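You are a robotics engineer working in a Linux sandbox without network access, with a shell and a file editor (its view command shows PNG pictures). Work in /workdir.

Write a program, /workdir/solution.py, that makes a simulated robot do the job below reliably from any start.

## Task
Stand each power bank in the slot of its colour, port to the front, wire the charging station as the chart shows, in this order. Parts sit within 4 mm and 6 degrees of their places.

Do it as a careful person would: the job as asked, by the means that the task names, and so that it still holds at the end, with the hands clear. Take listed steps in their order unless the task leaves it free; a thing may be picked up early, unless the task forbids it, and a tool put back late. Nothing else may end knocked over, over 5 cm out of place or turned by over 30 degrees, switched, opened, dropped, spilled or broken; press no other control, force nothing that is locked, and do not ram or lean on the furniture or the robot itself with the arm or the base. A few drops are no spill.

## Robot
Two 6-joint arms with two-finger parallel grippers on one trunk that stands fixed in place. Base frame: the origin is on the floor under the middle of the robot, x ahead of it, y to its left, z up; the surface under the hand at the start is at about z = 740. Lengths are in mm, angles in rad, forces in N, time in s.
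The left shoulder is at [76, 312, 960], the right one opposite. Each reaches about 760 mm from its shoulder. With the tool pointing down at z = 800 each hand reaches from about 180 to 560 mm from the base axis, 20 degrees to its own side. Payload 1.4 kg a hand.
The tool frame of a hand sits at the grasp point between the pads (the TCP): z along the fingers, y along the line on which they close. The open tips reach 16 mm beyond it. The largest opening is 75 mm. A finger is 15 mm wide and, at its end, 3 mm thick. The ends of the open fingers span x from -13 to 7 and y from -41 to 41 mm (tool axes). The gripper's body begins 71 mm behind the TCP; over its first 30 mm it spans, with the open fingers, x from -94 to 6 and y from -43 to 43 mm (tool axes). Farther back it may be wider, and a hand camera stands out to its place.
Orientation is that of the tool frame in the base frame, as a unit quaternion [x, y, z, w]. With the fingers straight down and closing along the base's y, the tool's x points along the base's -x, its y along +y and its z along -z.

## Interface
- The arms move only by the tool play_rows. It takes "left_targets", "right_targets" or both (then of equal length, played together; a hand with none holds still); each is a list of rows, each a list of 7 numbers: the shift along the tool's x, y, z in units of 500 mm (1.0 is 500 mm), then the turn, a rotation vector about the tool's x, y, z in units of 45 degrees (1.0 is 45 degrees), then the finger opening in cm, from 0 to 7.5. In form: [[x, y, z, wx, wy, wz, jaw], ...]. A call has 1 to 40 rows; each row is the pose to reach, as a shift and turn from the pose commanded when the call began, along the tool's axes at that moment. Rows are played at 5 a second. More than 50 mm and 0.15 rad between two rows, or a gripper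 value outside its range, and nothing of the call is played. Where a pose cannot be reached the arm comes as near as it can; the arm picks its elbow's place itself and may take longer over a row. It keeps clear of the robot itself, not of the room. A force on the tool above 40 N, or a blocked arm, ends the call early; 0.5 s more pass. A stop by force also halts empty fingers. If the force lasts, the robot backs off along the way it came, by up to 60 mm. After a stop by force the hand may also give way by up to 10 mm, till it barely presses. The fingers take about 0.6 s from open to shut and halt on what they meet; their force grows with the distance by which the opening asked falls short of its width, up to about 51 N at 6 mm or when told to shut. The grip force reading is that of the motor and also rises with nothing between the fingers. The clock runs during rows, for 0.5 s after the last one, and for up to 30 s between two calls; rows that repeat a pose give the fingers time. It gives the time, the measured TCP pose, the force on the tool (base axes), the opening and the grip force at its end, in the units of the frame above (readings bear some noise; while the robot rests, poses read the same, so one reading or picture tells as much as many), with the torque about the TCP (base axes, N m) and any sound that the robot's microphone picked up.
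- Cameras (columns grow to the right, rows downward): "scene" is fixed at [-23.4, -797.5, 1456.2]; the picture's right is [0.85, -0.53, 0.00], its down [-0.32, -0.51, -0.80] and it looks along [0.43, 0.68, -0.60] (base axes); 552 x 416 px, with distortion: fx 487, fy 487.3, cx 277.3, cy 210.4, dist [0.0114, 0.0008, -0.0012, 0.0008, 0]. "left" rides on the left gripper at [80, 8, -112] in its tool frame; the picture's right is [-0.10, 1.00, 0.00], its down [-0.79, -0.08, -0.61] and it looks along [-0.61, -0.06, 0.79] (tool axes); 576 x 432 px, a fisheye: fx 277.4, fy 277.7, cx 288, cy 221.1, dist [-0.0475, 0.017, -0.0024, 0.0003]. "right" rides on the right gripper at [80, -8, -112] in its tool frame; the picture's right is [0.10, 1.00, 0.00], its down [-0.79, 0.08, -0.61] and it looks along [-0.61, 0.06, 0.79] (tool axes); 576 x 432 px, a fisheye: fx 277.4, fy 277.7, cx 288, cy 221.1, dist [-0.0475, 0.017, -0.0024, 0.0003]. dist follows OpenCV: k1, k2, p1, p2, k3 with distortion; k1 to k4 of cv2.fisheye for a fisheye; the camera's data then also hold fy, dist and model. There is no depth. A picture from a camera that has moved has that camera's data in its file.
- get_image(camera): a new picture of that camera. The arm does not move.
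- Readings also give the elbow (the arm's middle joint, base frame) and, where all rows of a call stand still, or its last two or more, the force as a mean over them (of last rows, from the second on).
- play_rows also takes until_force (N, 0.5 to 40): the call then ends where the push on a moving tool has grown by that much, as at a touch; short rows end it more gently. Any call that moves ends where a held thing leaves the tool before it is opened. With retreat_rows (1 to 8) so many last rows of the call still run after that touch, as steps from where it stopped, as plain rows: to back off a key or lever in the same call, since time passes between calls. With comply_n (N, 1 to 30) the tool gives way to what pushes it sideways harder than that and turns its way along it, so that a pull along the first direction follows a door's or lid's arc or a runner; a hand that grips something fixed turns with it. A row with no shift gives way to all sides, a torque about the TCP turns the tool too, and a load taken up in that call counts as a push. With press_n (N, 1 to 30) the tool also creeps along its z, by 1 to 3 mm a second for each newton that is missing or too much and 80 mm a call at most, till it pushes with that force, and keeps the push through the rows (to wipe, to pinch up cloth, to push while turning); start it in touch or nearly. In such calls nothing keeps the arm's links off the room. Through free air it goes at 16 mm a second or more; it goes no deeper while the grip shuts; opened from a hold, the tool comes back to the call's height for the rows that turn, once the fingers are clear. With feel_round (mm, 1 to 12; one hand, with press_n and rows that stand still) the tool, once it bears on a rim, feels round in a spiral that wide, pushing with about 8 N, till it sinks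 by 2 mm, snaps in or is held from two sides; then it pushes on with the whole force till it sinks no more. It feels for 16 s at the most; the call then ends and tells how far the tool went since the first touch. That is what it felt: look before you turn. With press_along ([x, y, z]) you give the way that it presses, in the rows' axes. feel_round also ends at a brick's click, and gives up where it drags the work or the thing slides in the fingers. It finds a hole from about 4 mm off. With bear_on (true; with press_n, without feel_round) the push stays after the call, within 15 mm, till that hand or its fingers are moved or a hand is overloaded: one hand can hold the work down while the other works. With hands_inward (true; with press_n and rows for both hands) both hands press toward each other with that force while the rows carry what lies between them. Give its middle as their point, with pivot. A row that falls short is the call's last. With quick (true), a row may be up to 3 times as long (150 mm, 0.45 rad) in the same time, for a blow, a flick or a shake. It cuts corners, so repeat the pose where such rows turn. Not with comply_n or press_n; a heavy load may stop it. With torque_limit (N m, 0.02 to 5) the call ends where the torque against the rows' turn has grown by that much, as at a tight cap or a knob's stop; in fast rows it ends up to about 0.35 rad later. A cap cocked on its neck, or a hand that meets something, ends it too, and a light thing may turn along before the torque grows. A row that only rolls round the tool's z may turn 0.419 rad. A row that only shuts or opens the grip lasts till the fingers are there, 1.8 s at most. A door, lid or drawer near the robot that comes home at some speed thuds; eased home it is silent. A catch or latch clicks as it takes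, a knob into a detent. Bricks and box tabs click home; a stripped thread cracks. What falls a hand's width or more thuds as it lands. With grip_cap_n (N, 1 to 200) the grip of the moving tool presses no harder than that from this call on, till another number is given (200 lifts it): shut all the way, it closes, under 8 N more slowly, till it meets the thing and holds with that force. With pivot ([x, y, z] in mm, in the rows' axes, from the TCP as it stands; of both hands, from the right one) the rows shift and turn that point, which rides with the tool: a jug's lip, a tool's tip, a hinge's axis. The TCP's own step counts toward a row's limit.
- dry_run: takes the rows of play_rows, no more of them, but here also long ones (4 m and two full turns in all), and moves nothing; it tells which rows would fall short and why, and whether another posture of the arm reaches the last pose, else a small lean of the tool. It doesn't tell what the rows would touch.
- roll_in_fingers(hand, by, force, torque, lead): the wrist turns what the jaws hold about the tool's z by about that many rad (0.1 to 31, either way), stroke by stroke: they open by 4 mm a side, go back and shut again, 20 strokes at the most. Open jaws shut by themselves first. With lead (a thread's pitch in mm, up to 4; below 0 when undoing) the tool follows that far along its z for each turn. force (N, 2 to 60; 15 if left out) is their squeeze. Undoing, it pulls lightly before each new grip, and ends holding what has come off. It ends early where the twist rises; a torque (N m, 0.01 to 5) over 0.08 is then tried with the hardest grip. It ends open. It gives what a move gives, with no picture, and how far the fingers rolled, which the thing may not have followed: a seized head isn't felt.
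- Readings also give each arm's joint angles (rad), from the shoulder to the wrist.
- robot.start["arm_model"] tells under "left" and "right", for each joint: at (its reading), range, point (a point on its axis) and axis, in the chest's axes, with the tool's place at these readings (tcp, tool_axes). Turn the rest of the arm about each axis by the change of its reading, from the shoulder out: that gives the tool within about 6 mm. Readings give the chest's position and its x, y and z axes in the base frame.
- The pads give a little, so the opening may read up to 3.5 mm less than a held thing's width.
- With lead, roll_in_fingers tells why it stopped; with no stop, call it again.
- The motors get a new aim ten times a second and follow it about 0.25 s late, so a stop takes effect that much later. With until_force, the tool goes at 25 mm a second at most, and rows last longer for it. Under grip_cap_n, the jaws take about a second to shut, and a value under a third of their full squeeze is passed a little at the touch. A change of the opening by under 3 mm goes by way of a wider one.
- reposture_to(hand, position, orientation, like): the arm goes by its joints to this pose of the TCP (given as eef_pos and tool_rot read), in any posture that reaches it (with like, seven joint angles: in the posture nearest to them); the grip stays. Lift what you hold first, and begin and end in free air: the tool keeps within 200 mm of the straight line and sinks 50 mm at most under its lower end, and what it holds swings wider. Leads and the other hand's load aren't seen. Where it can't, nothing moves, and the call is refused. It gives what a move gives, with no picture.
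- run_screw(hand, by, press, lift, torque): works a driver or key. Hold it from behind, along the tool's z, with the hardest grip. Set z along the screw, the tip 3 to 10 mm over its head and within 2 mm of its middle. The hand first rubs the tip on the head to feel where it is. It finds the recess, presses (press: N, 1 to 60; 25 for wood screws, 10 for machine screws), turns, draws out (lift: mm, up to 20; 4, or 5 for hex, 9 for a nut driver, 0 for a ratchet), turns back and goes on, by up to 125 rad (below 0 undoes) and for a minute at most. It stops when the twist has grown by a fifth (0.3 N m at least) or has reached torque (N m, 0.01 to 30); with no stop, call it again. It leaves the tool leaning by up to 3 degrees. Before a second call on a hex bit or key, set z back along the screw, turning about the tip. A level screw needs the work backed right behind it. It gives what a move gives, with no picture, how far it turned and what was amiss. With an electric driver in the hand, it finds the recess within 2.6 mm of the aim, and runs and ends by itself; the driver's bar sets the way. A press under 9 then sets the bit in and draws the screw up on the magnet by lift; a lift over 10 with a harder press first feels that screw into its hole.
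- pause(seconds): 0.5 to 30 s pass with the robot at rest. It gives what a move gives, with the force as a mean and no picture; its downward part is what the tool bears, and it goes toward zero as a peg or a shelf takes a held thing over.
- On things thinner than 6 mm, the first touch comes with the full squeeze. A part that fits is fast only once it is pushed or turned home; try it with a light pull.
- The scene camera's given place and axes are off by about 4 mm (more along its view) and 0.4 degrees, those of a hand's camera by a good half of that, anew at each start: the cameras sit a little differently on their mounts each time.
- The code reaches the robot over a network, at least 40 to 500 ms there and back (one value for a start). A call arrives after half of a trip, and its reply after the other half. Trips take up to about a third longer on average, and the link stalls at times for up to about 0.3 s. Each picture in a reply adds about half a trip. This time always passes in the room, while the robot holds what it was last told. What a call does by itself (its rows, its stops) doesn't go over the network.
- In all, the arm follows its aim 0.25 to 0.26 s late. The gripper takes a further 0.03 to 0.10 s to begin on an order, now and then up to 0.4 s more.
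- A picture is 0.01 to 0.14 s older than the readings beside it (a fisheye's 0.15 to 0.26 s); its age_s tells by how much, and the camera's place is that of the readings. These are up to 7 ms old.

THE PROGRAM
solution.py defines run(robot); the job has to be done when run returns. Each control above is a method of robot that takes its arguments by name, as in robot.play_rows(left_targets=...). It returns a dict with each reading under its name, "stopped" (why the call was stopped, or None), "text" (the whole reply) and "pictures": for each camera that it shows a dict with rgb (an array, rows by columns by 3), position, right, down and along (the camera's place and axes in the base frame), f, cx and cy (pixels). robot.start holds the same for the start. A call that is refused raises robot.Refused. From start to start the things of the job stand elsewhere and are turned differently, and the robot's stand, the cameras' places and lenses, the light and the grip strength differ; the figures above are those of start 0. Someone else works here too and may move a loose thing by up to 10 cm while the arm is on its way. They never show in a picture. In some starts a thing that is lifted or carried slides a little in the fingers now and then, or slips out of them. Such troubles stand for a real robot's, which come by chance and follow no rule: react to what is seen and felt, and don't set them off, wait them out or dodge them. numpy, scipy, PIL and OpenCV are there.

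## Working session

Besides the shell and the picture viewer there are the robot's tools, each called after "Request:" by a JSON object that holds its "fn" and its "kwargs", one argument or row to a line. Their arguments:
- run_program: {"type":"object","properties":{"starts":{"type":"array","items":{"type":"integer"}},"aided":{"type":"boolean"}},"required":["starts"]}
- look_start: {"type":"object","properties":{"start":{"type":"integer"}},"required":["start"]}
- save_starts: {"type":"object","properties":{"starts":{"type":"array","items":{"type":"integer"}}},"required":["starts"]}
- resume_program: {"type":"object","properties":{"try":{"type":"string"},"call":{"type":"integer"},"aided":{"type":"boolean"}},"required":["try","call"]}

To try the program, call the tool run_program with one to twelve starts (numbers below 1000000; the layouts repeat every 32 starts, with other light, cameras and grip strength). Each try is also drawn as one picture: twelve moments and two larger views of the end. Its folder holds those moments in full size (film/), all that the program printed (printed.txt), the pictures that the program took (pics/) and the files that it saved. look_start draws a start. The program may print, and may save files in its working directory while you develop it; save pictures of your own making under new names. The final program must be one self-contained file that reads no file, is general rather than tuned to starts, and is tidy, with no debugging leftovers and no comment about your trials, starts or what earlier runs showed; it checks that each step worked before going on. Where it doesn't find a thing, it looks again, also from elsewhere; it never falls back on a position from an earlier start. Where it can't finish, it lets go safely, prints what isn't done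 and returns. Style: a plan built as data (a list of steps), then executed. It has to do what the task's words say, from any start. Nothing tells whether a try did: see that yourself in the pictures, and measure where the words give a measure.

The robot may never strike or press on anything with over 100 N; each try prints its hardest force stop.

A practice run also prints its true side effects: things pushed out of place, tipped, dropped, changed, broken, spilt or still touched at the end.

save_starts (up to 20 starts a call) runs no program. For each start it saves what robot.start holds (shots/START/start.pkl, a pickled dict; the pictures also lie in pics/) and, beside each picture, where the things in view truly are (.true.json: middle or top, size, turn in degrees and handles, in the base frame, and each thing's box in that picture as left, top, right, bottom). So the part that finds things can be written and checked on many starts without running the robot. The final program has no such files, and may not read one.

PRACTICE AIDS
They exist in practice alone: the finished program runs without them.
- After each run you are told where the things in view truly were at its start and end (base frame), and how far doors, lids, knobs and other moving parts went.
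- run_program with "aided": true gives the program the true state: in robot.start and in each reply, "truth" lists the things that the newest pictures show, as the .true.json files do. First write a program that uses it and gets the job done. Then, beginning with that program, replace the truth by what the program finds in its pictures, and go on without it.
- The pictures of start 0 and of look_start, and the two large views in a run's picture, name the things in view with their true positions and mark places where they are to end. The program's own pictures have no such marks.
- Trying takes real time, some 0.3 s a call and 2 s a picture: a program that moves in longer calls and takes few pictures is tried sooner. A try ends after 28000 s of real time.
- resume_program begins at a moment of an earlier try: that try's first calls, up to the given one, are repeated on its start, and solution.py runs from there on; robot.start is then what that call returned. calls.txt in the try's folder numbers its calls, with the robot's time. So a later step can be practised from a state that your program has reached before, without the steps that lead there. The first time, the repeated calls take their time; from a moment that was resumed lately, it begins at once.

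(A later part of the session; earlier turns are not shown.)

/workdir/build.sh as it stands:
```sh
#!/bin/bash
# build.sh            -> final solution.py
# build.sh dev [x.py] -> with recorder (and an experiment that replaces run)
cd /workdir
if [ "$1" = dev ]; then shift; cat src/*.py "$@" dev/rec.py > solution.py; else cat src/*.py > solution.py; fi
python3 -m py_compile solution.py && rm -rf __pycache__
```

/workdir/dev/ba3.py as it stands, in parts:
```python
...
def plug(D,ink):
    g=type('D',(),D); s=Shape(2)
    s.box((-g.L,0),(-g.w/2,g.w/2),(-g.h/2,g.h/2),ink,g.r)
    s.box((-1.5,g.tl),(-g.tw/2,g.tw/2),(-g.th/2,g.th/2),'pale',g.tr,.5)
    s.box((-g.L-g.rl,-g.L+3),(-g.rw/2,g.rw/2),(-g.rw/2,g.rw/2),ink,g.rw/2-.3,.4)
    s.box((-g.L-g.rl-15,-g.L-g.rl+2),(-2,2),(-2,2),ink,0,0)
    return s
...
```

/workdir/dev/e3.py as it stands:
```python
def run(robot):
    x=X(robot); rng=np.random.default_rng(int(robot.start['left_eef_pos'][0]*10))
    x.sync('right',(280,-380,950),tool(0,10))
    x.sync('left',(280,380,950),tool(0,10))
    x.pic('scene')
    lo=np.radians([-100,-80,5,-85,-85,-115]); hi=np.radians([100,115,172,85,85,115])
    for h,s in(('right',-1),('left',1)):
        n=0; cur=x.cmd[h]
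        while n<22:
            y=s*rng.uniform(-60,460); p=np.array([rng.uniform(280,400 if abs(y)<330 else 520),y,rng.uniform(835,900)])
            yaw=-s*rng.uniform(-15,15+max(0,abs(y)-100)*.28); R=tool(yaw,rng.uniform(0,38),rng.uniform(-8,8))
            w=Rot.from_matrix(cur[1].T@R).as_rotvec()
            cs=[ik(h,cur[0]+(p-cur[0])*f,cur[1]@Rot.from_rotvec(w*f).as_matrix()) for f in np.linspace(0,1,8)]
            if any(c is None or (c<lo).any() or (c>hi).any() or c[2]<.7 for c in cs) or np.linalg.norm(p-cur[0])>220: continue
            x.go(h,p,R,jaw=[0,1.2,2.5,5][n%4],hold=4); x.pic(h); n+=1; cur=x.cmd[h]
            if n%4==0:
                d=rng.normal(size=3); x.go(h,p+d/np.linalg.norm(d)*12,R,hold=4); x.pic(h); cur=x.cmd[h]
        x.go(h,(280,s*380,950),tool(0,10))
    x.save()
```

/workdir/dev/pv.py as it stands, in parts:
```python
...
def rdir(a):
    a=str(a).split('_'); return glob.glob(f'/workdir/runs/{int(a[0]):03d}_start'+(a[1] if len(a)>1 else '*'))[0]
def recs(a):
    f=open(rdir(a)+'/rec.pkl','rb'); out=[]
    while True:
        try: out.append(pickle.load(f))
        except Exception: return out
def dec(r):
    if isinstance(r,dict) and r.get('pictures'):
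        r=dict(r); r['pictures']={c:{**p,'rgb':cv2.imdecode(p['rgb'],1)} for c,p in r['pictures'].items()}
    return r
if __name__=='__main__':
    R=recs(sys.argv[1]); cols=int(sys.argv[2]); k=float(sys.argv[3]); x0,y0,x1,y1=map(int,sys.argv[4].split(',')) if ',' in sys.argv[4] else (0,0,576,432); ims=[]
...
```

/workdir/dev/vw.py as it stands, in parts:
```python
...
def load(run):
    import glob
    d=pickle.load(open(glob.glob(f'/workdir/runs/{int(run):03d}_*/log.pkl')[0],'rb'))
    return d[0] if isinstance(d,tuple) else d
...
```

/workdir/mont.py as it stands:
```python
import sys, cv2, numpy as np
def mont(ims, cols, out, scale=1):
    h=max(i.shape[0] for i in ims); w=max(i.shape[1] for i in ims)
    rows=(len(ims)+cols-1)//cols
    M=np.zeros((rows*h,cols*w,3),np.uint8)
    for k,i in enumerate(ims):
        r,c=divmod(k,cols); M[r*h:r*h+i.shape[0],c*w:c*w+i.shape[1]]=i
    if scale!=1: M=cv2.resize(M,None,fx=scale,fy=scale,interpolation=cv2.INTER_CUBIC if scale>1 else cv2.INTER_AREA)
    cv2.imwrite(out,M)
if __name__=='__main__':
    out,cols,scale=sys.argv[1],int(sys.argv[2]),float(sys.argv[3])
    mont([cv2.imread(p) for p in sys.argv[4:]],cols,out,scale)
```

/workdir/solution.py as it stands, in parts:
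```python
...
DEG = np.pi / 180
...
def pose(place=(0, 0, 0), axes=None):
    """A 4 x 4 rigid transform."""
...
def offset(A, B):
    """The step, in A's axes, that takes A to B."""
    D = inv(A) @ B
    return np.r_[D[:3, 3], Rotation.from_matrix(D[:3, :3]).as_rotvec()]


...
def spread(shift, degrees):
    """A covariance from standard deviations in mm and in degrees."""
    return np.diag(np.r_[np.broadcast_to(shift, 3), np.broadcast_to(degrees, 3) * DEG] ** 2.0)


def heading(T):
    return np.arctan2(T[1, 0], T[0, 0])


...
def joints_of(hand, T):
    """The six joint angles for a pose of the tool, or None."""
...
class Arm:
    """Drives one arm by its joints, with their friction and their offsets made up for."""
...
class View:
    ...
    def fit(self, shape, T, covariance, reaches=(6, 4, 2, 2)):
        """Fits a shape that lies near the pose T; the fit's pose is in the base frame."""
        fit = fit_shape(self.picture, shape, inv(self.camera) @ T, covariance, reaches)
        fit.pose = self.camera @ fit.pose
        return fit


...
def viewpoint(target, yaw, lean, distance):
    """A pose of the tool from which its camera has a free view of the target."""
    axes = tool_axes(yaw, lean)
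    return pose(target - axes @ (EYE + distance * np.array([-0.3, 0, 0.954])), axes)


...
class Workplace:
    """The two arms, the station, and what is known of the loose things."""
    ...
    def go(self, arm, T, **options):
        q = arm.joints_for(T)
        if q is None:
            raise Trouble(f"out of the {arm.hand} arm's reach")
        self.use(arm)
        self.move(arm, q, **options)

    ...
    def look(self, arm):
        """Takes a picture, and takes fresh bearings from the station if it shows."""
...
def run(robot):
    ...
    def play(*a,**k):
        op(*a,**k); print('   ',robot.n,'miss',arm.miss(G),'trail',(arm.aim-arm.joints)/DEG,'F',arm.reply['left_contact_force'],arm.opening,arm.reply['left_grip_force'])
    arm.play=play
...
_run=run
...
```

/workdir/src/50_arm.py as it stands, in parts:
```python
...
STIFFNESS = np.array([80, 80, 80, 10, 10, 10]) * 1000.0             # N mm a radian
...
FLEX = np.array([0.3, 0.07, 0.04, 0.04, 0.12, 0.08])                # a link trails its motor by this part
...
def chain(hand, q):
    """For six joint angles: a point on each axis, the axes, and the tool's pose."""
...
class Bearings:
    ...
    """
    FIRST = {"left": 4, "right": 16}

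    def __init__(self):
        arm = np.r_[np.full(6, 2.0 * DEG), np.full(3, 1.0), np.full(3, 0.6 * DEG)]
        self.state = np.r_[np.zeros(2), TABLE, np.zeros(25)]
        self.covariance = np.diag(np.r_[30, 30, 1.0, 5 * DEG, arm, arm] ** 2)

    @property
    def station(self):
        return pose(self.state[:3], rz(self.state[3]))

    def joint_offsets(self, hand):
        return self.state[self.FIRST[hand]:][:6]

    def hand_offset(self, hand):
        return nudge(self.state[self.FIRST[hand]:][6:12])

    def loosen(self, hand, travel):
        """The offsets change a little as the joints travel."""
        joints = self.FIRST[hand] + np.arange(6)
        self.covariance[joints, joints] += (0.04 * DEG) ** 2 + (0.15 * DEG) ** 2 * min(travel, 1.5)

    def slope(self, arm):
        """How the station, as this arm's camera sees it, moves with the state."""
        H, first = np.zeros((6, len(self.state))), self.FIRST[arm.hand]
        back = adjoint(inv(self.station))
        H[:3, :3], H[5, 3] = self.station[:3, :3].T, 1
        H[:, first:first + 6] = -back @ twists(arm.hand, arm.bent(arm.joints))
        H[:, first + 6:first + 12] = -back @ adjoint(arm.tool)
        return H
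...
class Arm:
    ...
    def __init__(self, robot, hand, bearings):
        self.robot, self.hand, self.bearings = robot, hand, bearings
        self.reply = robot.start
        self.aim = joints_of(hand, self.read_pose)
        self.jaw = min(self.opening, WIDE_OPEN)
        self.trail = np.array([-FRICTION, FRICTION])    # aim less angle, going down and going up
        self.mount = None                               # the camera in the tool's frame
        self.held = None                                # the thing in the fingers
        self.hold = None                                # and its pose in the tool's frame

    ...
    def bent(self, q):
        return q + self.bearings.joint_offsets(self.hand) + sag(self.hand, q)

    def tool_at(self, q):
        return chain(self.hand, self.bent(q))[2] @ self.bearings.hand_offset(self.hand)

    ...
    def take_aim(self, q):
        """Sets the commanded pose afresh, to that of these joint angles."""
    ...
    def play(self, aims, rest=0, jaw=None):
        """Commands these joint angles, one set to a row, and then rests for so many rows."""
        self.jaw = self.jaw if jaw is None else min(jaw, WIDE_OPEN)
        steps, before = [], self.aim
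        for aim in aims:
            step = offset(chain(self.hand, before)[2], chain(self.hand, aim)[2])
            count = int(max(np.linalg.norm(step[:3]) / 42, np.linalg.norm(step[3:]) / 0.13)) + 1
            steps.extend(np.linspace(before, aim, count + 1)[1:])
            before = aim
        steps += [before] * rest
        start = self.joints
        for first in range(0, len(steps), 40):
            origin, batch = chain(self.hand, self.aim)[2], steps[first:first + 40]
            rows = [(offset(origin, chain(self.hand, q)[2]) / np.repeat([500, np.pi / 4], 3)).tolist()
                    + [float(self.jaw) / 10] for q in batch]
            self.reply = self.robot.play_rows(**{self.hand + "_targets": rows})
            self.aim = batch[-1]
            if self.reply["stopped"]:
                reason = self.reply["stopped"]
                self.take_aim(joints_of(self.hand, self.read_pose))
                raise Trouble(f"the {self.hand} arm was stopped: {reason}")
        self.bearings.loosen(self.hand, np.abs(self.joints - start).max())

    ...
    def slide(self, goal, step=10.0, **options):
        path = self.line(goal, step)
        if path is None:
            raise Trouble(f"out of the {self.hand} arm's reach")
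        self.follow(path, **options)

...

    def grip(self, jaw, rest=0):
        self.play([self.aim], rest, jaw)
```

View /workdir/v/a.png

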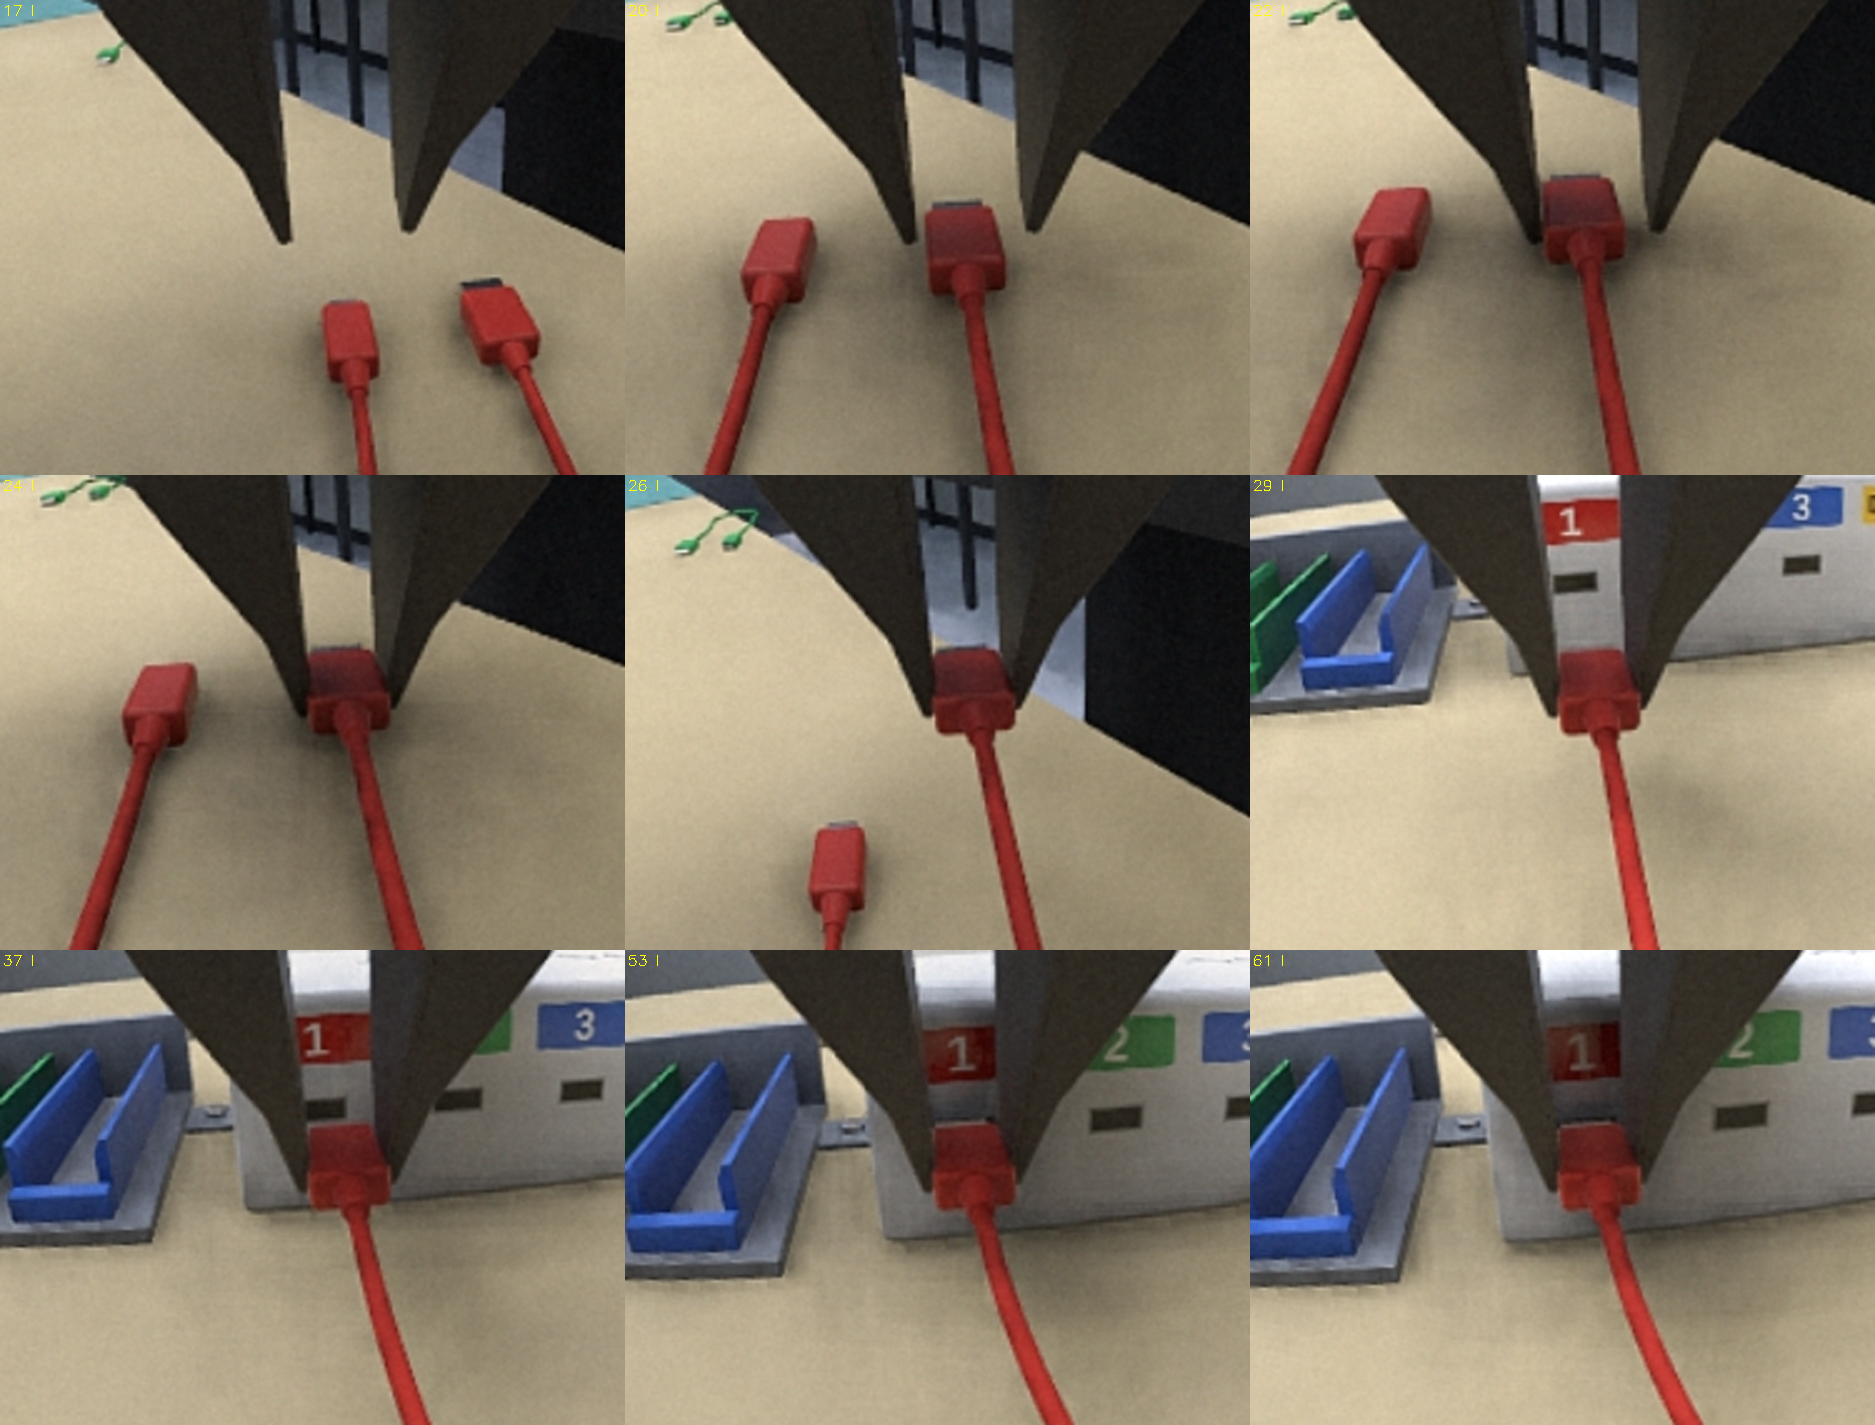

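```bash
cd /workdir
tail -12 runs/009_start0/calls.txt
```

```text
51 90.5 s play_rows
52 91.8 s play_rows
53 92.0 s get_image
54 93.7 s play_rows
55 95.2 s play_rows
56 96.7 s play_rows
57 98.3 s play_rows
58 100.0 s play_rows
59 101.9 s play_rows
60 103.8 s play_rows
61 104.0 s get_image
62 104.3 s get_image
```

```bash
cd /workdir; cat > dev/replay.py <<'E'
# replays a recorded run through a program file:  from replay import *; g=prog(path); r=Replay('9'); g['_run'](r)
from pv import *
class Done(BaseException): pass
class Replay:
    class Refused(Exception): pass
    def __init__(s,a,stop=None,check=True): s.R=recs(a); s.start=dec(s.R[0][2]); s.n=0; s.stop=stop; s.check=check
    def __getattr__(s,name):
        def call(**k):
            s.n+=1
            if s.n>=len(s.R) or (s.stop and s.n>s.stop): raise Done
            n,k0,r=s.R[s.n]
            if n!=name: print('DIVERGED at',s.n,n,name); raise Done
            if isinstance(r,str): raise s.Refused(r)
            return dec(r)
        return call
def prog(path):
    import types
    m=types.ModuleType('sol'); sys.modules['sol']=m; exec(compile(open(path).read(),path,'exec'),m.__dict__); return m
E
cd dev; cat > t1.py <<'E'
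from replay import *
import io,contextlib
m=prog(rdir(9)+'/solution.py'); r=Replay(9); op=m.Arm.play; out=[]
def play(s,aims,*a,**k):
    a0=s.aim.copy(); q0=m.joints_of(s.hand,s.read_pose); op(s,aims,*a,**k); q=m.joints_of(s.hand,s.read_pose)
    ja=np.array(s.reply[s.hand+'_joint angles']); ja=np.array([-ja[0],ja[1],ja[3],ja[4],ja[5]-np.pi/2,ja[6]])
    out.append(f'{r.n} n{len(aims)} '+' | '.join(f'{x:5.2f} {y:5.2f} {z:5.2f}' for x,y,z in zip((s.aim-a0)/m.DEG,(q-q0)/m.DEG,(s.aim-q)/m.DEG))+f'  {(ja-q)/m.DEG}')
m.Arm.play=play
with contextlib.redirect_stdout(io.StringIO()): m._run(r)
print('\n'.join(out[8:])); print(repr(r.R[40][2]['left_tool_rot']),r.R[40][2]['left_eef_pos'],r.R[40][2]['left_joint angles'])
E
python3 t1.py 2>&1 | grep -v Warn
```

```text
  angles = bend(np.clip(out, 250, np.sqrt(500 ** 2 - up ** 2)), up)
18 n7 -1.48 -1.01 -0.18 | -1.29 -1.75 -1.26 | 13.94 14.06  0.60 | -12.96 -12.72 -1.37 | -0.23 -0.22 -1.06 |  2.06  0.84  0.67  [-0.06 -0.01 -0.15  0.11  0.01  0.08]
19 n1  0.89  0.25  0.46 |  2.93  0.58  1.09 | -1.94 -0.28 -1.07 | -0.16 -0.27 -1.25 |  0.00  0.07 -1.13 |  0.00  0.44  0.22  [ 0.04 -0.07  0.07 -0.07 -0.07  0.04]
21 n4 -0.01  0.39  0.06 |  3.13  2.33  1.90 | -0.06 -0.64 -0.49 | -2.75 -0.44 -3.56 | -0.07 -0.53 -0.68 | -2.11 -0.75 -1.14  [ 0.04  0.01  0.08 -0.15 -0.06 -0.02]
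23 n1  0.00  0.11 -0.05 |  0.00  0.04  1.86 |  0.00  0.01 -0.51 |  0.00 -0.79 -2.77 |  0.00 -0.35 -0.33 |  0.00 -0.53 -0.61  [-0.01 -0.03 -0.05  0.07  0.    0.05]
25 n5 -0.86 -0.54 -0.38 | -12.64 -9.35 -1.43 | -3.11 -2.75 -0.86 | 15.18 11.26  1.15 |  2.40  1.15  0.92 | -0.03 -0.09 -0.54  [ 0.07 -0.02  0.01 -0.02 -0.06 -0.08]
28 n28 -33.53 -33.96  0.05 | 17.20 14.40  1.37 | -12.71 -14.29  0.72 | -35.89 -33.25 -1.49 | 54.33 54.29  0.96 | 147.89 146.84  0.51  [ 0.   -0.1   0.09 -0.18 -0.03 -0.01]
30 n7  3.94  3.59  0.39 |  3.47  3.46  1.38 | -8.92 -7.06 -1.14 |  5.31  2.39  1.42 | -4.21 -2.29 -0.96 | -3.60 -2.60 -0.48  [ 0.02  0.05  0.04  0.   -0.03  0.01]
31 n1  0.10  0.04  0.45 |  0.10  0.31  1.18 | -0.17 -0.47 -0.84 |  0.26  0.68  1.00 |  2.17  0.19  1.02 |  1.18  0.13  0.57  [-0.03 -0.09  0.05 -0.05 -0.05 -0.07]
32 n1  0.07  0.03  0.49 | -2.86 -0.16 -1.52 |  1.81 -0.03  0.99 | -2.72  0.07 -1.79 |  0.16  0.26  0.92 |  0.00  0.01  0.56  [ 0.06 -0.04  0.14 -0.23 -0.02  0.04]
33 n1  0.05  0.02  0.52 | -0.25 -0.04 -1.72 |  0.41  0.19  1.22 | -0.62 -0.28 -2.13 | -2.09 -0.15 -1.02 |  0.00  0.11  0.45  [ 0.04 -0.05  0.07 -0.12 -0.04 -0.07]
34 n1  0.04  0.05  0.51 | -0.22 -0.15 -1.79 |  0.23  1.01  0.44 | -0.35 -1.31 -1.17 | -0.19 -0.12 -1.09 |  0.00 -0.12  0.57  [-0.02  0.1  -0.14  0.16  0.08  0.05]
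35 n1 -0.82 -0.34  0.02 | -0.07 -0.14 -1.72 | -2.09 -0.16 -1.48 |  3.21  0.57  1.47 | -0.08 -0.09 -1.08 |  0.00  0.05  0.51  [-0.02  0.01  0.03 -0.01  0.06 -0.  ]
36 n1  0.55  0.24  0.33 |  3.05  0.21  1.12 | -0.72 -0.97 -1.23 |  0.53  0.63  1.37 |  0.00  0.06 -1.14 |  0.00  0.08  0.43  [ 0.08  0.03  0.03 -0.01 -0.06 -0.08]
38 n3  1.38  1.17  0.55 |  1.76  1.57  1.31 | -2.20 -2.20 -1.23 |  0.73  0.57  1.52 | -0.33 -0.50 -0.97 | -2.06 -1.07 -0.55  [ 0.    0.07 -0.06  0.1   0.04  0.07]
39 n1  0.26  0.33  0.48 |  0.08  0.14  1.25 | -0.12 -0.55 -0.81 |  0.18  0.65  1.05 |  2.10  0.28  0.85 |  0.00  0.01 -0.57  [ 0.07 -0.01  0.08 -0.03 -0.07 -0.  ]
40 n1 -0.76 -0.12 -0.15 | -2.96 -0.16 -1.54 |  1.87  0.01  1.06 | -2.85 -0.06 -1.74 |  0.00 -0.08  0.93 |  0.00 -0.02 -0.55  [-0.03 -0.02  0.07 -0.08  0.01  0.02]
41 n1 -0.15 -0.21 -0.10 | -0.10 -0.02 -1.63 |  0.51  0.97  0.60 | -0.54 -1.11 -1.17 |  0.12  0.22  0.82 |  0.00  0.01 -0.55  [ 0.01 -0.   -0.03 -0.06 -0.1  -0.1 ]
42 n1  0.67  0.40  0.17 | -0.09 -0.02 -1.70 | -1.94 -0.25 -1.10 |  2.85  0.62  1.06 | -2.04 -0.35 -0.86 |  0.00 -0.13 -0.42  [ 0.01  0.02  0.15 -0.22  0.02  0.03]
43 n1 -0.55 -0.25 -0.13 | -0.07  0.01 -1.78 | -0.30 -0.65 -0.75 |  0.07  0.30  0.82 |  0.00 -0.04 -0.82 |  0.00  0.08 -0.50  [-0.03  0.    0.18 -0.18  0.01 -0.05]
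44 n1 -0.08 -0.03 -0.18 | -0.09 -0.11 -1.77 |  1.70  0.24  0.71 | -2.23 -0.33 -1.07 |  1.84  0.17  0.85 |  0.00 -0.05 -0.45  [ 0.   -0.   -0.06  0.16  0.01 -0.  ]
46 n1  0.91  0.27  0.45 |  3.97  0.79  1.41 | -2.65 -1.11 -0.82 |  2.47  0.56  0.84 | -2.19 -0.14 -1.21 | -0.41  0.05 -0.90  [ 0.02 -0.1   0.14 -0.35 -0.02 -0.05]
47 n1  0.23  0.16  0.52 |  0.15  0.23  1.33 |  1.50  0.04  0.64 | -1.99 -0.13 -1.03 | -0.30 -0.42 -1.09 | -0.40 -0.63 -0.67  [ 0.03  0.01  0.1  -0.22 -0.01 -0.04]
48 n1  0.09  0.20  0.42 | -3.09 -0.18 -1.59 |  0.07  0.06  0.66 | -0.05 -0.10 -0.99 |  2.19  0.14  0.96 |  1.50  0.08  0.74  [-0.06 -0.04  0.16 -0.12  0.02 -0.01]
49 n1 -0.80 -0.27 -0.11 | -0.11 -0.08 -1.62 |  0.00  0.14  0.52 |  1.90 -0.04  0.95 |  0.24  0.03  1.16 |  0.28  0.26  0.76  [ 0.04  0.04  0.02  0.03 -0.01  0.01]
50 n1 -0.03 -0.02 -0.12 | -0.04 -0.05 -1.61 | -1.44  0.01 -0.93 |  0.16 -0.03  1.13 |  0.23  0.10  1.29 |  0.00  0.11  0.66  [ 0.06 -0.03 -0.1   0.05 -0.11 -0.1 ]
51 n1  0.00  0.05 -0.17 |  0.00 -0.02 -1.58 | -0.20 -0.04 -1.08 |  0.19  0.05  1.28 |  0.14 -0.02  1.45 |  0.00 -0.05  0.70  [ 0.01 -0.   -0.06  0.01  0.03 -0.05]
52 n1 -0.07 -0.15 -0.09 |  2.92  0.22  1.12 | -0.16 -0.39 -0.86 |  0.15  0.20  1.23 |  0.18  0.64  0.99 |  0.00  0.01  0.70  [ 0.05  0.01  0.04  0.03 -0.04 -0.06]
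54 n2  0.85  0.33  0.43 |  0.50 -0.04  1.66 | -0.28  0.06 -1.20 | -0.01  0.00  1.22 | -2.88 -0.58 -1.31 | -0.19  0.05  0.45  [ 0.01  0.05 -0.13  0.03  0.08  0.01]
55 n2  0.18  0.32  0.28 |  0.25  0.49  1.43 | -0.46 -0.48 -1.18 |  0.14  0.12  1.23 | -0.08 -0.62 -0.77 | -1.59 -0.63 -0.50  [-0.03 -0.04  0.06 -0.03  0.07 -0.05]
56 n2 -0.00 -0.03  0.30 |  0.26  0.20  1.49 | -0.46 -0.56 -1.08 |  0.14  0.42  0.95 |  2.14  0.25  1.11 | -0.05 -0.02 -0.53  [-0.   -0.06 -0.07  0.06  0.05 -0.03]
57 n2  0.36  0.22  0.44 |  0.26  0.25  1.49 | -0.46 -0.47 -1.07 | -0.03  0.47  0.45 | -0.08 -0.05  1.09 | -0.19 -0.16 -0.57  [ 0.01 -0.03 -0.11  0.1   0.1   0.02]
58 n3  0.17  0.05  0.57 |  0.26  0.09  1.66 | -0.47 -0.14 -1.39 | -2.04 -0.06 -1.54 |  0.08  0.04  1.12 | -0.21 -0.08 -0.69  [-0.04 -0.   -0.08  0.04  0.05 -0.02]
59 n4  0.17  0.06  0.67 |  0.26  0.33  1.58 | -0.47 -0.50 -1.36 |  0.15  0.22 -1.61 | -0.04  0.07  1.01 | -0.30 -0.43 -0.56  [ 0.01 -0.05 -0.04  0.11 -0.02  0.01]
60 n4  0.26  0.06  0.87 |  0.39  0.25  1.72 | -0.71 -0.75 -1.32 |  0.23  0.96 -2.34 | -2.52 -0.44 -1.07 | -0.10 -0.11 -0.55  [ 0.01 -0.08  0.19 -0.1   0.03  0.06]
[-0.033, 0.957, -0.003, 0.289] [424.1, 31.1, 790.4] [0.716, 0.632, 0.0, 1.833, 0.22, 1.953, 0.695]
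```

```bash
cd /workdir; cat > dev/snap.py <<'E'
# snap.py RUN N : state of the program just before call N+1 -> v/snap.pkl
from replay import *
import io,contextlib
def snapshot(a,n):
    m=prog(rdir(a)+'/solution.py'); ws=[]; oi=m.Workplace.__init__
    def init(s,*a): oi(s,*a); ws.append(s)
    m.Workplace.__init__=init; r=Replay(a,n)
    try:
        with contextlib.redirect_stdout(io.StringIO()): m._run(r)
    except Done: pass
    w=ws[0]; T=w.things(); ix=lambda t:None if t is None else T.index(t)
    return dict(b=(w.bearings.state,w.bearings.covariance),active=w.active and w.active.hand,
      arms={h:{**{k:v for k,v in a.__dict__.items() if k in('aim','jaw','trail','mount','hold')},'held':ix(a.held)} for h,a in w.arms.items()},
      things=[{k:v for k,v in t.__dict__.items() if k not in('shape',)} for t in T],last=[x[2] for x in r.R[:n+1] if isinstance(x[2],dict) and 'left_eef_pos' in x[2]][-1])
if __name__=='__main__': pickle.dump(snapshot(sys.argv[1],int(sys.argv[2])),open('/workdir/v/snap.pkl','wb'))
E
cat >> dev/rec.py <<'E'
def show(T): return 'None' if T is None else f'{T[:3,3].round(1)} h{heading(T)/DEG:.1f} p{-np.arcsin(T[2,0])/DEG:.1f} r{np.arctan2(T[2,1],T[2,2])/DEG:.1f}'
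def restore(robot,cls=None):
    d=_pk.load(open('/workdir/v/snap.pkl','rb')); robot.start={**d['last'],**robot.start}; w=(cls or Workplace)(robot); T=w.things()
    w.bearings.state,w.bearings.covariance=d['b']; w.station_known=True; w.active=w.arms.get(d['active'])
    for t,x in zip(T,d['things']): t.__dict__.update(x)
    for h,x in d['arms'].items(): w.arms[h].__dict__.update(x); w.arms[h].held=None if x['held'] is None else T[x['held']]
    return w
def sound(r): return [l for l in r['text'].split('\n') if not l.startswith(('left_','right_','chest','time','left joints','right joints'))]
E
python3 - <<'E'
p='/workdir/src/50_arm.py'; s=open(p).read()
s=s.replace('''    @property
    def joints(self):
        motors = joints_of(self.hand, self.read_pose)
        return motors - FLEX * (self.aim - motors)
''','''    @property
    def motors(self):
        """The joint readings, refined by that of the tool's place, which has more digits."""
        read, side = self.reply[self.hand + "_joint angles"], 1 if self.hand == "right" else -1
        q = np.array([side * read[0], read[1], read[3], read[4], side * (np.pi / 2 - read[5]), -side * read[6]])
        points, axes, tool = chain(self.hand, q)
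        J = np.cross(axes, tool[:3, 3] - points).T
        miss = self.reply[self.hand + "_eef_pos"] - tool[:3, 3]
        return q + J.T @ np.linalg.solve(J @ J.T + 100.0 ** 2 * np.eye(3), miss)

    @property
    def joints(self):
        motors = self.motors
        return motors - FLEX * (self.aim - motors)
''')
s=s.replace("self.aim = joints_of(hand, self.read_pose)","self.aim = self.motors").replace("self.take_aim(joints_of(self.hand, self.read_pose))","self.take_aim(self.motors)")
s=s.replace('''    def grip(self''','''    def leaning(self, force, point):
        """The change of aim that makes a blocked point of the hand press with this force."""
        points, axes, _ = chain(self.hand, self.bent(self.joints))
        return np.cross(axes, point - points) @ force / STIFFNESS

    def grip(self''')
open(p,'w').write(s)
E
cat > dev/x2.py <<'E'
def run(robot):
    w=restore(robot); arm=w.arms['left']; plug=arm.held; port=w.station@pose((0,76,32))
    def rep(tag): print(tag,offset(port@pose((-21,0,0)),arm.tool@arm.hold)*[1,1,1,57,57,57],arm.reply['left_contact_force'],(arm.aim-arm.motors)/DEG,sound(arm.reply))
    rep('start')
    for F in(4,8,12,16,20,24,0):
        arm.play(np.linspace(arm.aim,arm.joints+arm.leaning(F*port[:3,0],port[:3,3]),4)[1:],2); rep(F)
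    v=w.look(arm); rep('look'); f=v.fit(plug.shape,arm.tool@arm.hold,spread((3,.5,2),(1,4,1)),(5,3,2,2)); print(offset(arm.tool@arm.hold,f.pose)*[1,1,1,57,57,57])
    for F in(-3,-5,0):
        arm.play(np.linspace(arm.aim,arm.joints+arm.leaning(F*port[:3,0],port[:3,3]),4)[1:],2); rep(F)
    arm.grip(26,2); rep('open'); w.look(arm); arm.held=None
    arm.slide(pose((-15,0,30))@arm.tool,6); w.look(arm)
    for yaw,lean,d in((0,-15,215),(-50,0,220)):
        w.go(arm,viewpoint(port[:3,3],yaw*DEG,lean*DEG,d),jaw=75); w.look(arm)
E
cd dev; python3 snap.py 9 60 2>&1 | tail -3; cd ..; ./build.sh dev dev/x2.py
```

```text
/workdir/runs/009_start0/solution.py:953: RuntimeWarning: invalid value encountered in sqrt
  angles = bend(np.clip(out, 250, np.sqrt(500 ** 2 - up ** 2)), up)
```

Request:
{"fn": "resume_program", "kwargs": {
  "try": "009_start0",
  "call": 60
}}

```text
start 0: the program ran to its end; ended at 112 s after 5 calls; force stops 0; side effects: station red lead a is still touched; picture: runs/010_start0/film.png
truly, at the start (base frame, mm): power bank middle [499.0, 347.0, 768.0], turned -74.0 degrees; power bank middle [460.0, 429.0, 768.0], turned 89.0 degrees; power bank middle [503.0, 289.0, 768.0], turned -94.0 degrees; red lead middle [358.0, 272.0, 742.0]; large plug middle [298.0, 192.0, 744.0], turned 155.0 degrees; small plug middle [334.0, 176.0, 744.0], turned 155.0 degrees; green lead middle [248.0, -351.0, 742.0]; large plug middle [303.0, -268.0, 744.0], turned -22.0 degrees; small plug middle [266.0, -254.0, 744.0], turned -22.0 degrees; blue lead middle [591.0, 350.0, 742.0]; large plug middle [610.0, 252.0, 744.0], turned -157.0 degrees; yellow lead middle [488.0, -461.0, 742.0]; large plug middle [516.0, -366.0, 744.0], turned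 -5.0 degrees; small plug middle [476.0, -364.0, 744.0], turned -5.0 degrees; black lead middle [606.0, -523.0, 742.0]; round plug middle [586.0, -426.0, 745.0], turned 23.0 degrees
truly, at the end (base frame, mm): power bank middle [499.0, 347.0, 768.0], turned -74.0 degrees; power bank middle [460.0, 429.0, 768.0], turned 89.0 degrees; power bank middle [503.0, 289.0, 768.0], turned -94.0 degrees; red lead middle [326.0, 44.0, 751.0]; large plug middle [443.0, 36.0, 773.0], turned -90.0 degrees; small plug middle [362.0, 145.0, 744.0], turned -42.0 degrees; green lead middle [248.0, -351.0, 742.0]; large plug middle [303.0, -268.0, 744.0], turned -22.0 degrees; small plug middle [266.0, -254.0, 744.0], turned -22.0 degrees; blue lead middle [591.0, 350.0, 742.0]; small plug middle [647.0, 269.0, 744.0], turned -157.0 degrees; yellow lead middle [488.0, -461.0, 742.0]; large plug middle [516.0, -366.0, 744.0], turned -5.0 degrees; small plug middle [476.0, -364.0, 744.0], turned -5.0 degrees; black lead middle [606.0, -523.0, 742.0]; round plug middle [586.0, -426.0, 745.0], turned 23.0 degrees
start [ 3.68  0.68 -0.25  0.75  0.88 -0.51] [-7.5, 4.7, 3.8] [ 0.88  1.83 -1.48 -2.22 -1.09 -0.62] []
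4 [ 4.2   1.16 -0.47  0.66  1.04 -0.49] [-4.0, 0.3, -0.1] [ 0.45 -0.45 -0.73 -4.27  2.27  0.08] []
8 [ 3.06  0.22 -0.73  0.66  1.11 -0.6 ] [-6.4, 0.3, -1.9] [ 1.29 -0.78 -1.74 -8.41  4.16 -0.  ] []
12 [ 3.53 -0.3  -1.31  0.45  1.1  -0.63] [-7.7, 1.3, -3.3] [  1.69  -1.26  -2.54 -12.29   6.37   0.04] []
STOPPED 4 stopped in row 5 (left hand): the arm was blocked; the commanded pose is now the measured one
Traceback (most recent call last):
  File "solution.py", line 1222, in run
    try: _run(_Rec(robot))
         ~~~~^^^^^^^^^^^^^
  File "solution.py", line 1187, in run
    arm.play(np.linspace(arm.aim,arm.joints+arm.leaning(F*port[:3,0],port[:3,3]),4)[1:],2); rep(F)
    ~~~~~~~~^^^^^^^^^^^^^^^^^^^^^^^^^^^^^^^^^^^^^^^^^^^^^^^^^^^^^^^^^^^^^^^^^^^^^^^^^^^^^^
  File "solution.py", line 698, in play
    raise Trouble(f"the {self.hand} arm was stopped: {reason}")
<run_path>.Trouble: the left arm was stopped: stopped in row 5 (left hand): the arm was blocked; the commanded pose is now the measured one

cpu 0
```

```bash
cd /workdir/dev; python3 - <<'E'
from pv import *
R=recs(10)
for n,k,r in R[1:]:
    print(n,r['left_eef_pos'],r['left_tool_rot'],r['left_contact_force'],r.get('left_mean force'),[x for x in r if 'left' not in x and 'right' not in x])
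    if 'left_targets' in k: print(np.round(np.array(k['left_targets'])*[500,500,500,45,45,45,1],1))
print(R[4][2]['text'])
E
cat > x2.py <<'E'
def run(robot):
    w=restore(robot); arm=w.arms['left']; plug=arm.held; port=w.station@pose((0,76,32))
    def rep(tag): print(tag,offset(port@pose((-21,0,0)),arm.tool_at(arm.motors)@arm.hold)*[1,1,1,57,57,57],arm.reply['left_contact_force'],arm.reply['time'],sound(arm.reply))
    rep('start')
    for F in(6,9,12,15,20):
        arm.reply=robot.play_rows(left_targets=[[0,0,0,0,0,0,0]]*12,press_n=F,press_along=(arm.tool[:3,:3].T@port[:3,0]).tolist()); rep(F)
    arm.reply=robot.play_rows(left_targets=[[0,0,0,0,0,0,0]]*3); rep('still')
    arm.take_aim(arm.motors); rep('aim')
    v=w.look(arm); rep('look'); f=v.fit(plug.shape,arm.tool@arm.hold,spread((3,.5,2),(1,4,1)),(5,3,2,2)); print(offset(arm.tool@arm.hold,f.pose)*[1,1,1,57,57,57])
    for F in(-3,-5,0):
        arm.play(np.linspace(arm.aim,arm.joints+arm.leaning(F*port[:3,0],port[:3,3]),4)[1:],2); rep(F)
    arm.grip(26,2); rep('open'); w.look(arm); arm.held=None
    arm.slide(pose((-15,0,30))@arm.tool,6); w.look(arm)
    for yaw,lean,d in((0,0,215),(-50,5,220)):
        w.go(arm,viewpoint(port[:3,3],yaw*DEG,lean*DEG,d),jaw=75); w.look(arm)
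E
cd ..; ./build.sh dev dev/x2.py
```

```text
play_rows [436.3, 31.4, 789.1] [-0.028, 0.959, 0.001, 0.282] [-4.0, 0.3, -0.1] [-3.54, 0.71, 0.28] ['stopped', 'text', 'time', 'chest position', 'chest axes', 'pictures']
[[ -7.1  -1.   -3.4  -0.1  -1.6  -0.6   0. ]
 [-14.2  -1.9  -6.9  -0.3  -3.3  -1.1   0. ]
 [-21.2  -2.8 -10.7  -0.4  -4.9  -1.8   0. ]
 [-21.2  -2.8 -10.7  -0.4  -4.9  -1.8   0. ]
 [-21.2  -2.8 -10.7  -0.4  -4.9  -1.8   0. ]]
play_rows [437.5, 32.0, 789.5] [-0.029, 0.958, 0.001, 0.284] [-6.4, 0.3, -1.9] [-5.54, 0.16, -2.08] ['stopped', 'text', 'time', 'chest position', 'chest axes', 'pictures']
[[-10.1  -2.1   1.    0.3  -1.8  -1.    0. ]
 [-20.2  -3.9   1.7   0.6  -3.6  -2.    0. ]
 [-30.4  -5.6   2.1   0.9  -5.4  -3.    0. ]
 [-30.4  -5.6   2.1   0.9  -5.4  -3.    0. ]
 [-30.4  -5.6   2.1   0.9  -5.4  -3.    0. ]]
play_rows [439.7, 32.4, 789.7] [-0.032, 0.957, 0.0, 0.287] [-7.7, 1.3, -3.3] [-8.07, 0.55, -4.67] ['stopped', 'text', 'time', 'chest position', 'chest axes', 'pictures']
[[ -9.5  -2.5   0.8   0.3  -1.8  -1.    0. ]
 [-19.1  -4.8   1.3   0.6  -3.6  -1.9   0. ]
 [-28.7  -7.    1.6   0.8  -5.4  -2.9   0. ]
 [-28.7  -7.    1.6   0.8  -5.4  -2.9   0. ]
 [-28.7  -7.    1.6   0.8  -5.4  -2.9   0. ]]
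play_rows [437.9, 31.3, 788.5] [-0.029, 0.958, -0.001, 0.284] [0.2, 0.4, 1.3] [-10.71, 0.35, -5.24] ['stopped', 'text', 'time', 'chest position', 'chest axes', 'stops so far', 'pictures']
[[ -9.9  -2.3   1.4   0.3  -1.8  -1.1   0. ]
 [-19.9  -4.5   2.5   0.6  -3.6  -2.1   0. ]
 [-29.9  -6.5   3.4   0.9  -5.4  -3.2   0. ]
 [-29.9  -6.5   3.4   0.9  -5.4  -3.2   0. ]
 [-29.9  -6.5   3.4   0.9  -5.4  -3.2   0. ]]
reposture_to [437.2, 31.0, 788.3] [-0.028, 0.959, -0.001, 0.283] [-0.3, 0.0, 0.6] None ['stopped', 'text', 'time', 'chest position', 'chest axes', 'stops so far', 'pictures']
time: 111.2
left_eef_pos: [437.9, 31.3, 788.5]
left_tool_rot: [-0.029, 0.958, -0.001, 0.284]
left_contact_force: [0.2, 0.4, 1.3]
left_mean force: [-10.71, 0.35, -5.24]
left_wrist_torque: [0.02, 0.04, -0.06]
left_opening: 14.8
left_grip_force: 50.8
left_joint angles: [0.691, 0.672, 0.0, 1.768, 0.248, 1.939, 0.667]
left_elbow: [201.9, 182.0, 1166.9]
right_eef_pos: [244.4, -395.7, 1034.2]
right_tool_rot: [0.244, 0.97, 0.001, 0.009]
right_contact_force: [0.9, -0.5, -0.1]
right_mean force: [0.85, -0.31, 0.06]
right_wrist_torque: [-0.04, 0.04, 0.0]
right_opening: 75.1
right_grip_force: 0.0
right_joint angles: [-0.485, -0.073, 0.0, 1.677, 1.52, 1.564, 0.009]
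right_elbow: [61.0, -300.0, 1223.0]
left joints allow a turn about the tool's z of: [2.793, -1.396]
chest position: [0.1, 0.0, 959.9]
chest axes: [[1.0, 0.0, 0.0], [0.0, 1.0, 0.0], [0.0, 0.0, 1.0]]
stops so far: 1
stopped in row 5 (left hand): the arm was blocked; the commanded pose is now the measured one
```

Request:
{"fn": "resume_program", "kwargs": {
  "try": "009_start0",
  "call": 60
}}

```text
start 0: the program ran to its end; ended at 132 s after 15 calls; force stops 0; side effects: none; picture: runs/011_start0/film.png
truly, at the start (base frame, mm): power bank middle [499.0, 347.0, 768.0], turned -74.0 degrees; power bank middle [460.0, 429.0, 768.0], turned 89.0 degrees; power bank middle [503.0, 289.0, 768.0], turned -94.0 degrees; red lead middle [358.0, 272.0, 742.0]; large plug middle [298.0, 192.0, 744.0], turned 155.0 degrees; small plug middle [334.0, 176.0, 744.0], turned 155.0 degrees; green lead middle [248.0, -351.0, 742.0]; large plug middle [303.0, -268.0, 744.0], turned -22.0 degrees; small plug middle [266.0, -254.0, 744.0], turned -22.0 degrees; blue lead middle [591.0, 350.0, 742.0]; large plug middle [610.0, 252.0, 744.0], turned -157.0 degrees; yellow lead middle [488.0, -461.0, 742.0]; large plug middle [516.0, -366.0, 744.0], turned -5.0 degrees; small plug middle [476.0, -364.0, 744.0], turned -5.0 degrees; black lead middle [606.0, -523.0, 742.0]; round plug middle [586.0, -426.0, 745.0], turned 23.0 degrees
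truly, at the end (base frame, mm): power bank middle [499.0, 347.0, 768.0], turned -74.0 degrees; power bank middle [460.0, 429.0, 768.0], turned 89.0 degrees; power bank middle [503.0, 289.0, 768.0], turned -94.0 degrees; red lead middle [307.0, 50.0, 742.0]; large plug middle [416.0, 45.0, 744.0], turned -77.0 degrees; small plug middle [362.0, 145.0, 744.0], turned -40.0 degrees; green lead middle [248.0, -351.0, 742.0]; large plug middle [303.0, -268.0, 744.0], turned -22.0 degrees; small plug middle [266.0, -254.0, 744.0], turned -22.0 degrees; blue lead middle [591.0, 350.0, 742.0]; large plug middle [610.0, 252.0, 744.0], turned -157.0 degrees; small plug middle [647.0, 269.0, 744.0], turned -157.0 degrees; yellow lead middle [488.0, -461.0, 742.0]; large plug middle [516.0, -366.0, 744.0], turned -5.0 degrees; small plug middle [476.0, -364.0, 744.0], turned -5.0 degrees; black lead middle [606.0, -523.0, 742.0]
start [ 4.94  1.91 -0.92  0.67  0.94 -0.35] [-7.5, 4.7, 3.8] 103.8 []
6 [ 6.5   2.13 -0.82  0.99  2.18 -0.92] [-10.1, 4.0, 5.4] 106.9 []
9 [ 7.75  3.01 -0.66  1.51  4.11 -1.79] [-12.8, 4.8, 8.2] 110.0 []
12 [ 9.43  3.69 -0.39  1.88  6.97 -2.74] [-14.7, 5.6, 11.1] 113.2 []
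15 [10.09  4.3   0.35  2.35 10.65 -3.37] [-20.6, 6.3, 11.6] 116.3 []
20 [ 8.5   5.54  1.46  2.59 16.48 -3.76] [-24.0, 4.7, 12.6] 119.4 []
still [ 8.5   5.5   1.45  2.54 16.55 -3.82] [-24.5, 5.1, 12.8] 120.7 []
aim [ 4.39  3.47  3.13  2.45 17.17 -4.37] [-2.7, 1.2, 5.0] 121.8 []
look [ 2.85  2.48  4.77  2.3  17.17 -4.28] [-2.7, 1.2, 5.0] 121.8 []
[ 0.16  0.11 -0.16 -0.04  0.06 -0.05]
-3 [-1.19  0.13  4.91  2.27 17.74 -4.75] [2.6, -1.8, 2.9] 124.1 []
-5 [-26.29   6.76   2.85   3.76  23.    -5.35] [2.0, -1.0, 0.5] 125.9 []
0 [-25.74   8.39   2.41   3.8   23.    -5.14] [-0.5, -0.2, -0.5] 127.6 []
open [-25.74   8.39   2.41   3.8   23.    -5.14] [0.3, -0.7, 0.6] 128.9 []
Traceback (most recent call last):
  File "solution.py", line 1224, in run
    try: _run(_Rec(robot))
         ~~~~^^^^^^^^^^^^^
  File "solution.py", line 1196, in run
    w.go(arm,viewpoint(port[:3,3],yaw*DEG,lean*DEG,d),jaw=75); w.look(arm)
    ~~~~^^^^^^^^^^^^^^^^^^^^^^^^^^^^^^^^^^^^^^^^^^^^^^^^^^^^^
  File "solution.py", line 1109, in go
    raise Trouble(f"out of the {arm.hand} arm's reach")
<run_path>.Trouble: out of the left arm's reach

cpu 0
```

```bash
cd /workdir; cat >> dev/rec.py <<'E'
def truth(robot,cam,name,near=None):
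    r=robot.get_image(camera=cam); T=r.get('truth') or []
    T=T['things'] if isinstance(T,dict) and 'things' in T else T
    return [(t['centre'],t.get('yaw'),t.get('tilt')) for t in T if name in t['name'] and (near is None or np.linalg.norm(np.array(t['centre'])-near)<60)]
E
cat > dev/x2.py <<'E'
def run(robot):
    w=restore(robot); arm=w.arms['left']; plug=arm.held; port=w.station@pose((0,76,32))
    def rep(tag,t=True): print(tag,offset(port@pose((-21,0,0)),arm.tool_at(arm.motors)@arm.hold)*[1,1,1,57,57,57],arm.reply['left_contact_force'],sound(arm.reply),t and truth(robot,'left','plug',port[:3,3]))
    rep('start')
    def push(F,side=0,up=0,rest=2): arm.play(np.linspace(arm.aim,arm.joints+arm.leaning(port[:3,:3]@[F,side,up],port[:3,3]),3)[1:],rest)
    for F in(6,9,11,13):
        push(F); rep(F)
    for s,u in((2,0),(-2,0),(0,-3),(0,1),(0,0)):
        push(12.5,s,u,1); rep((s,u))
    push(0); rep(0)
    v=w.look(arm); rep('look',False); f=v.fit(plug.shape,arm.tool@arm.hold,spread((3,.5,2),(1,4,1)),(5,3,2,2)); print(offset(arm.tool@arm.hold,f.pose)*[1,1,1,57,57,57])
    for F in(-3,-5,0):
        push(F); rep(F)
    arm.grip(26,2); rep('open'); arm.held=None
    arm.slide(pose((-15,0,30))@arm.tool,6); w.look(arm)
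    for yaw,lean,d in((0,10,215),(-50,10,220)):
        w.go(arm,viewpoint(port[:3,3],yaw*DEG,lean*DEG,d),jaw=75); w.look(arm)
E
./build.sh dev dev/x2.py
```

```text
(no output)
```

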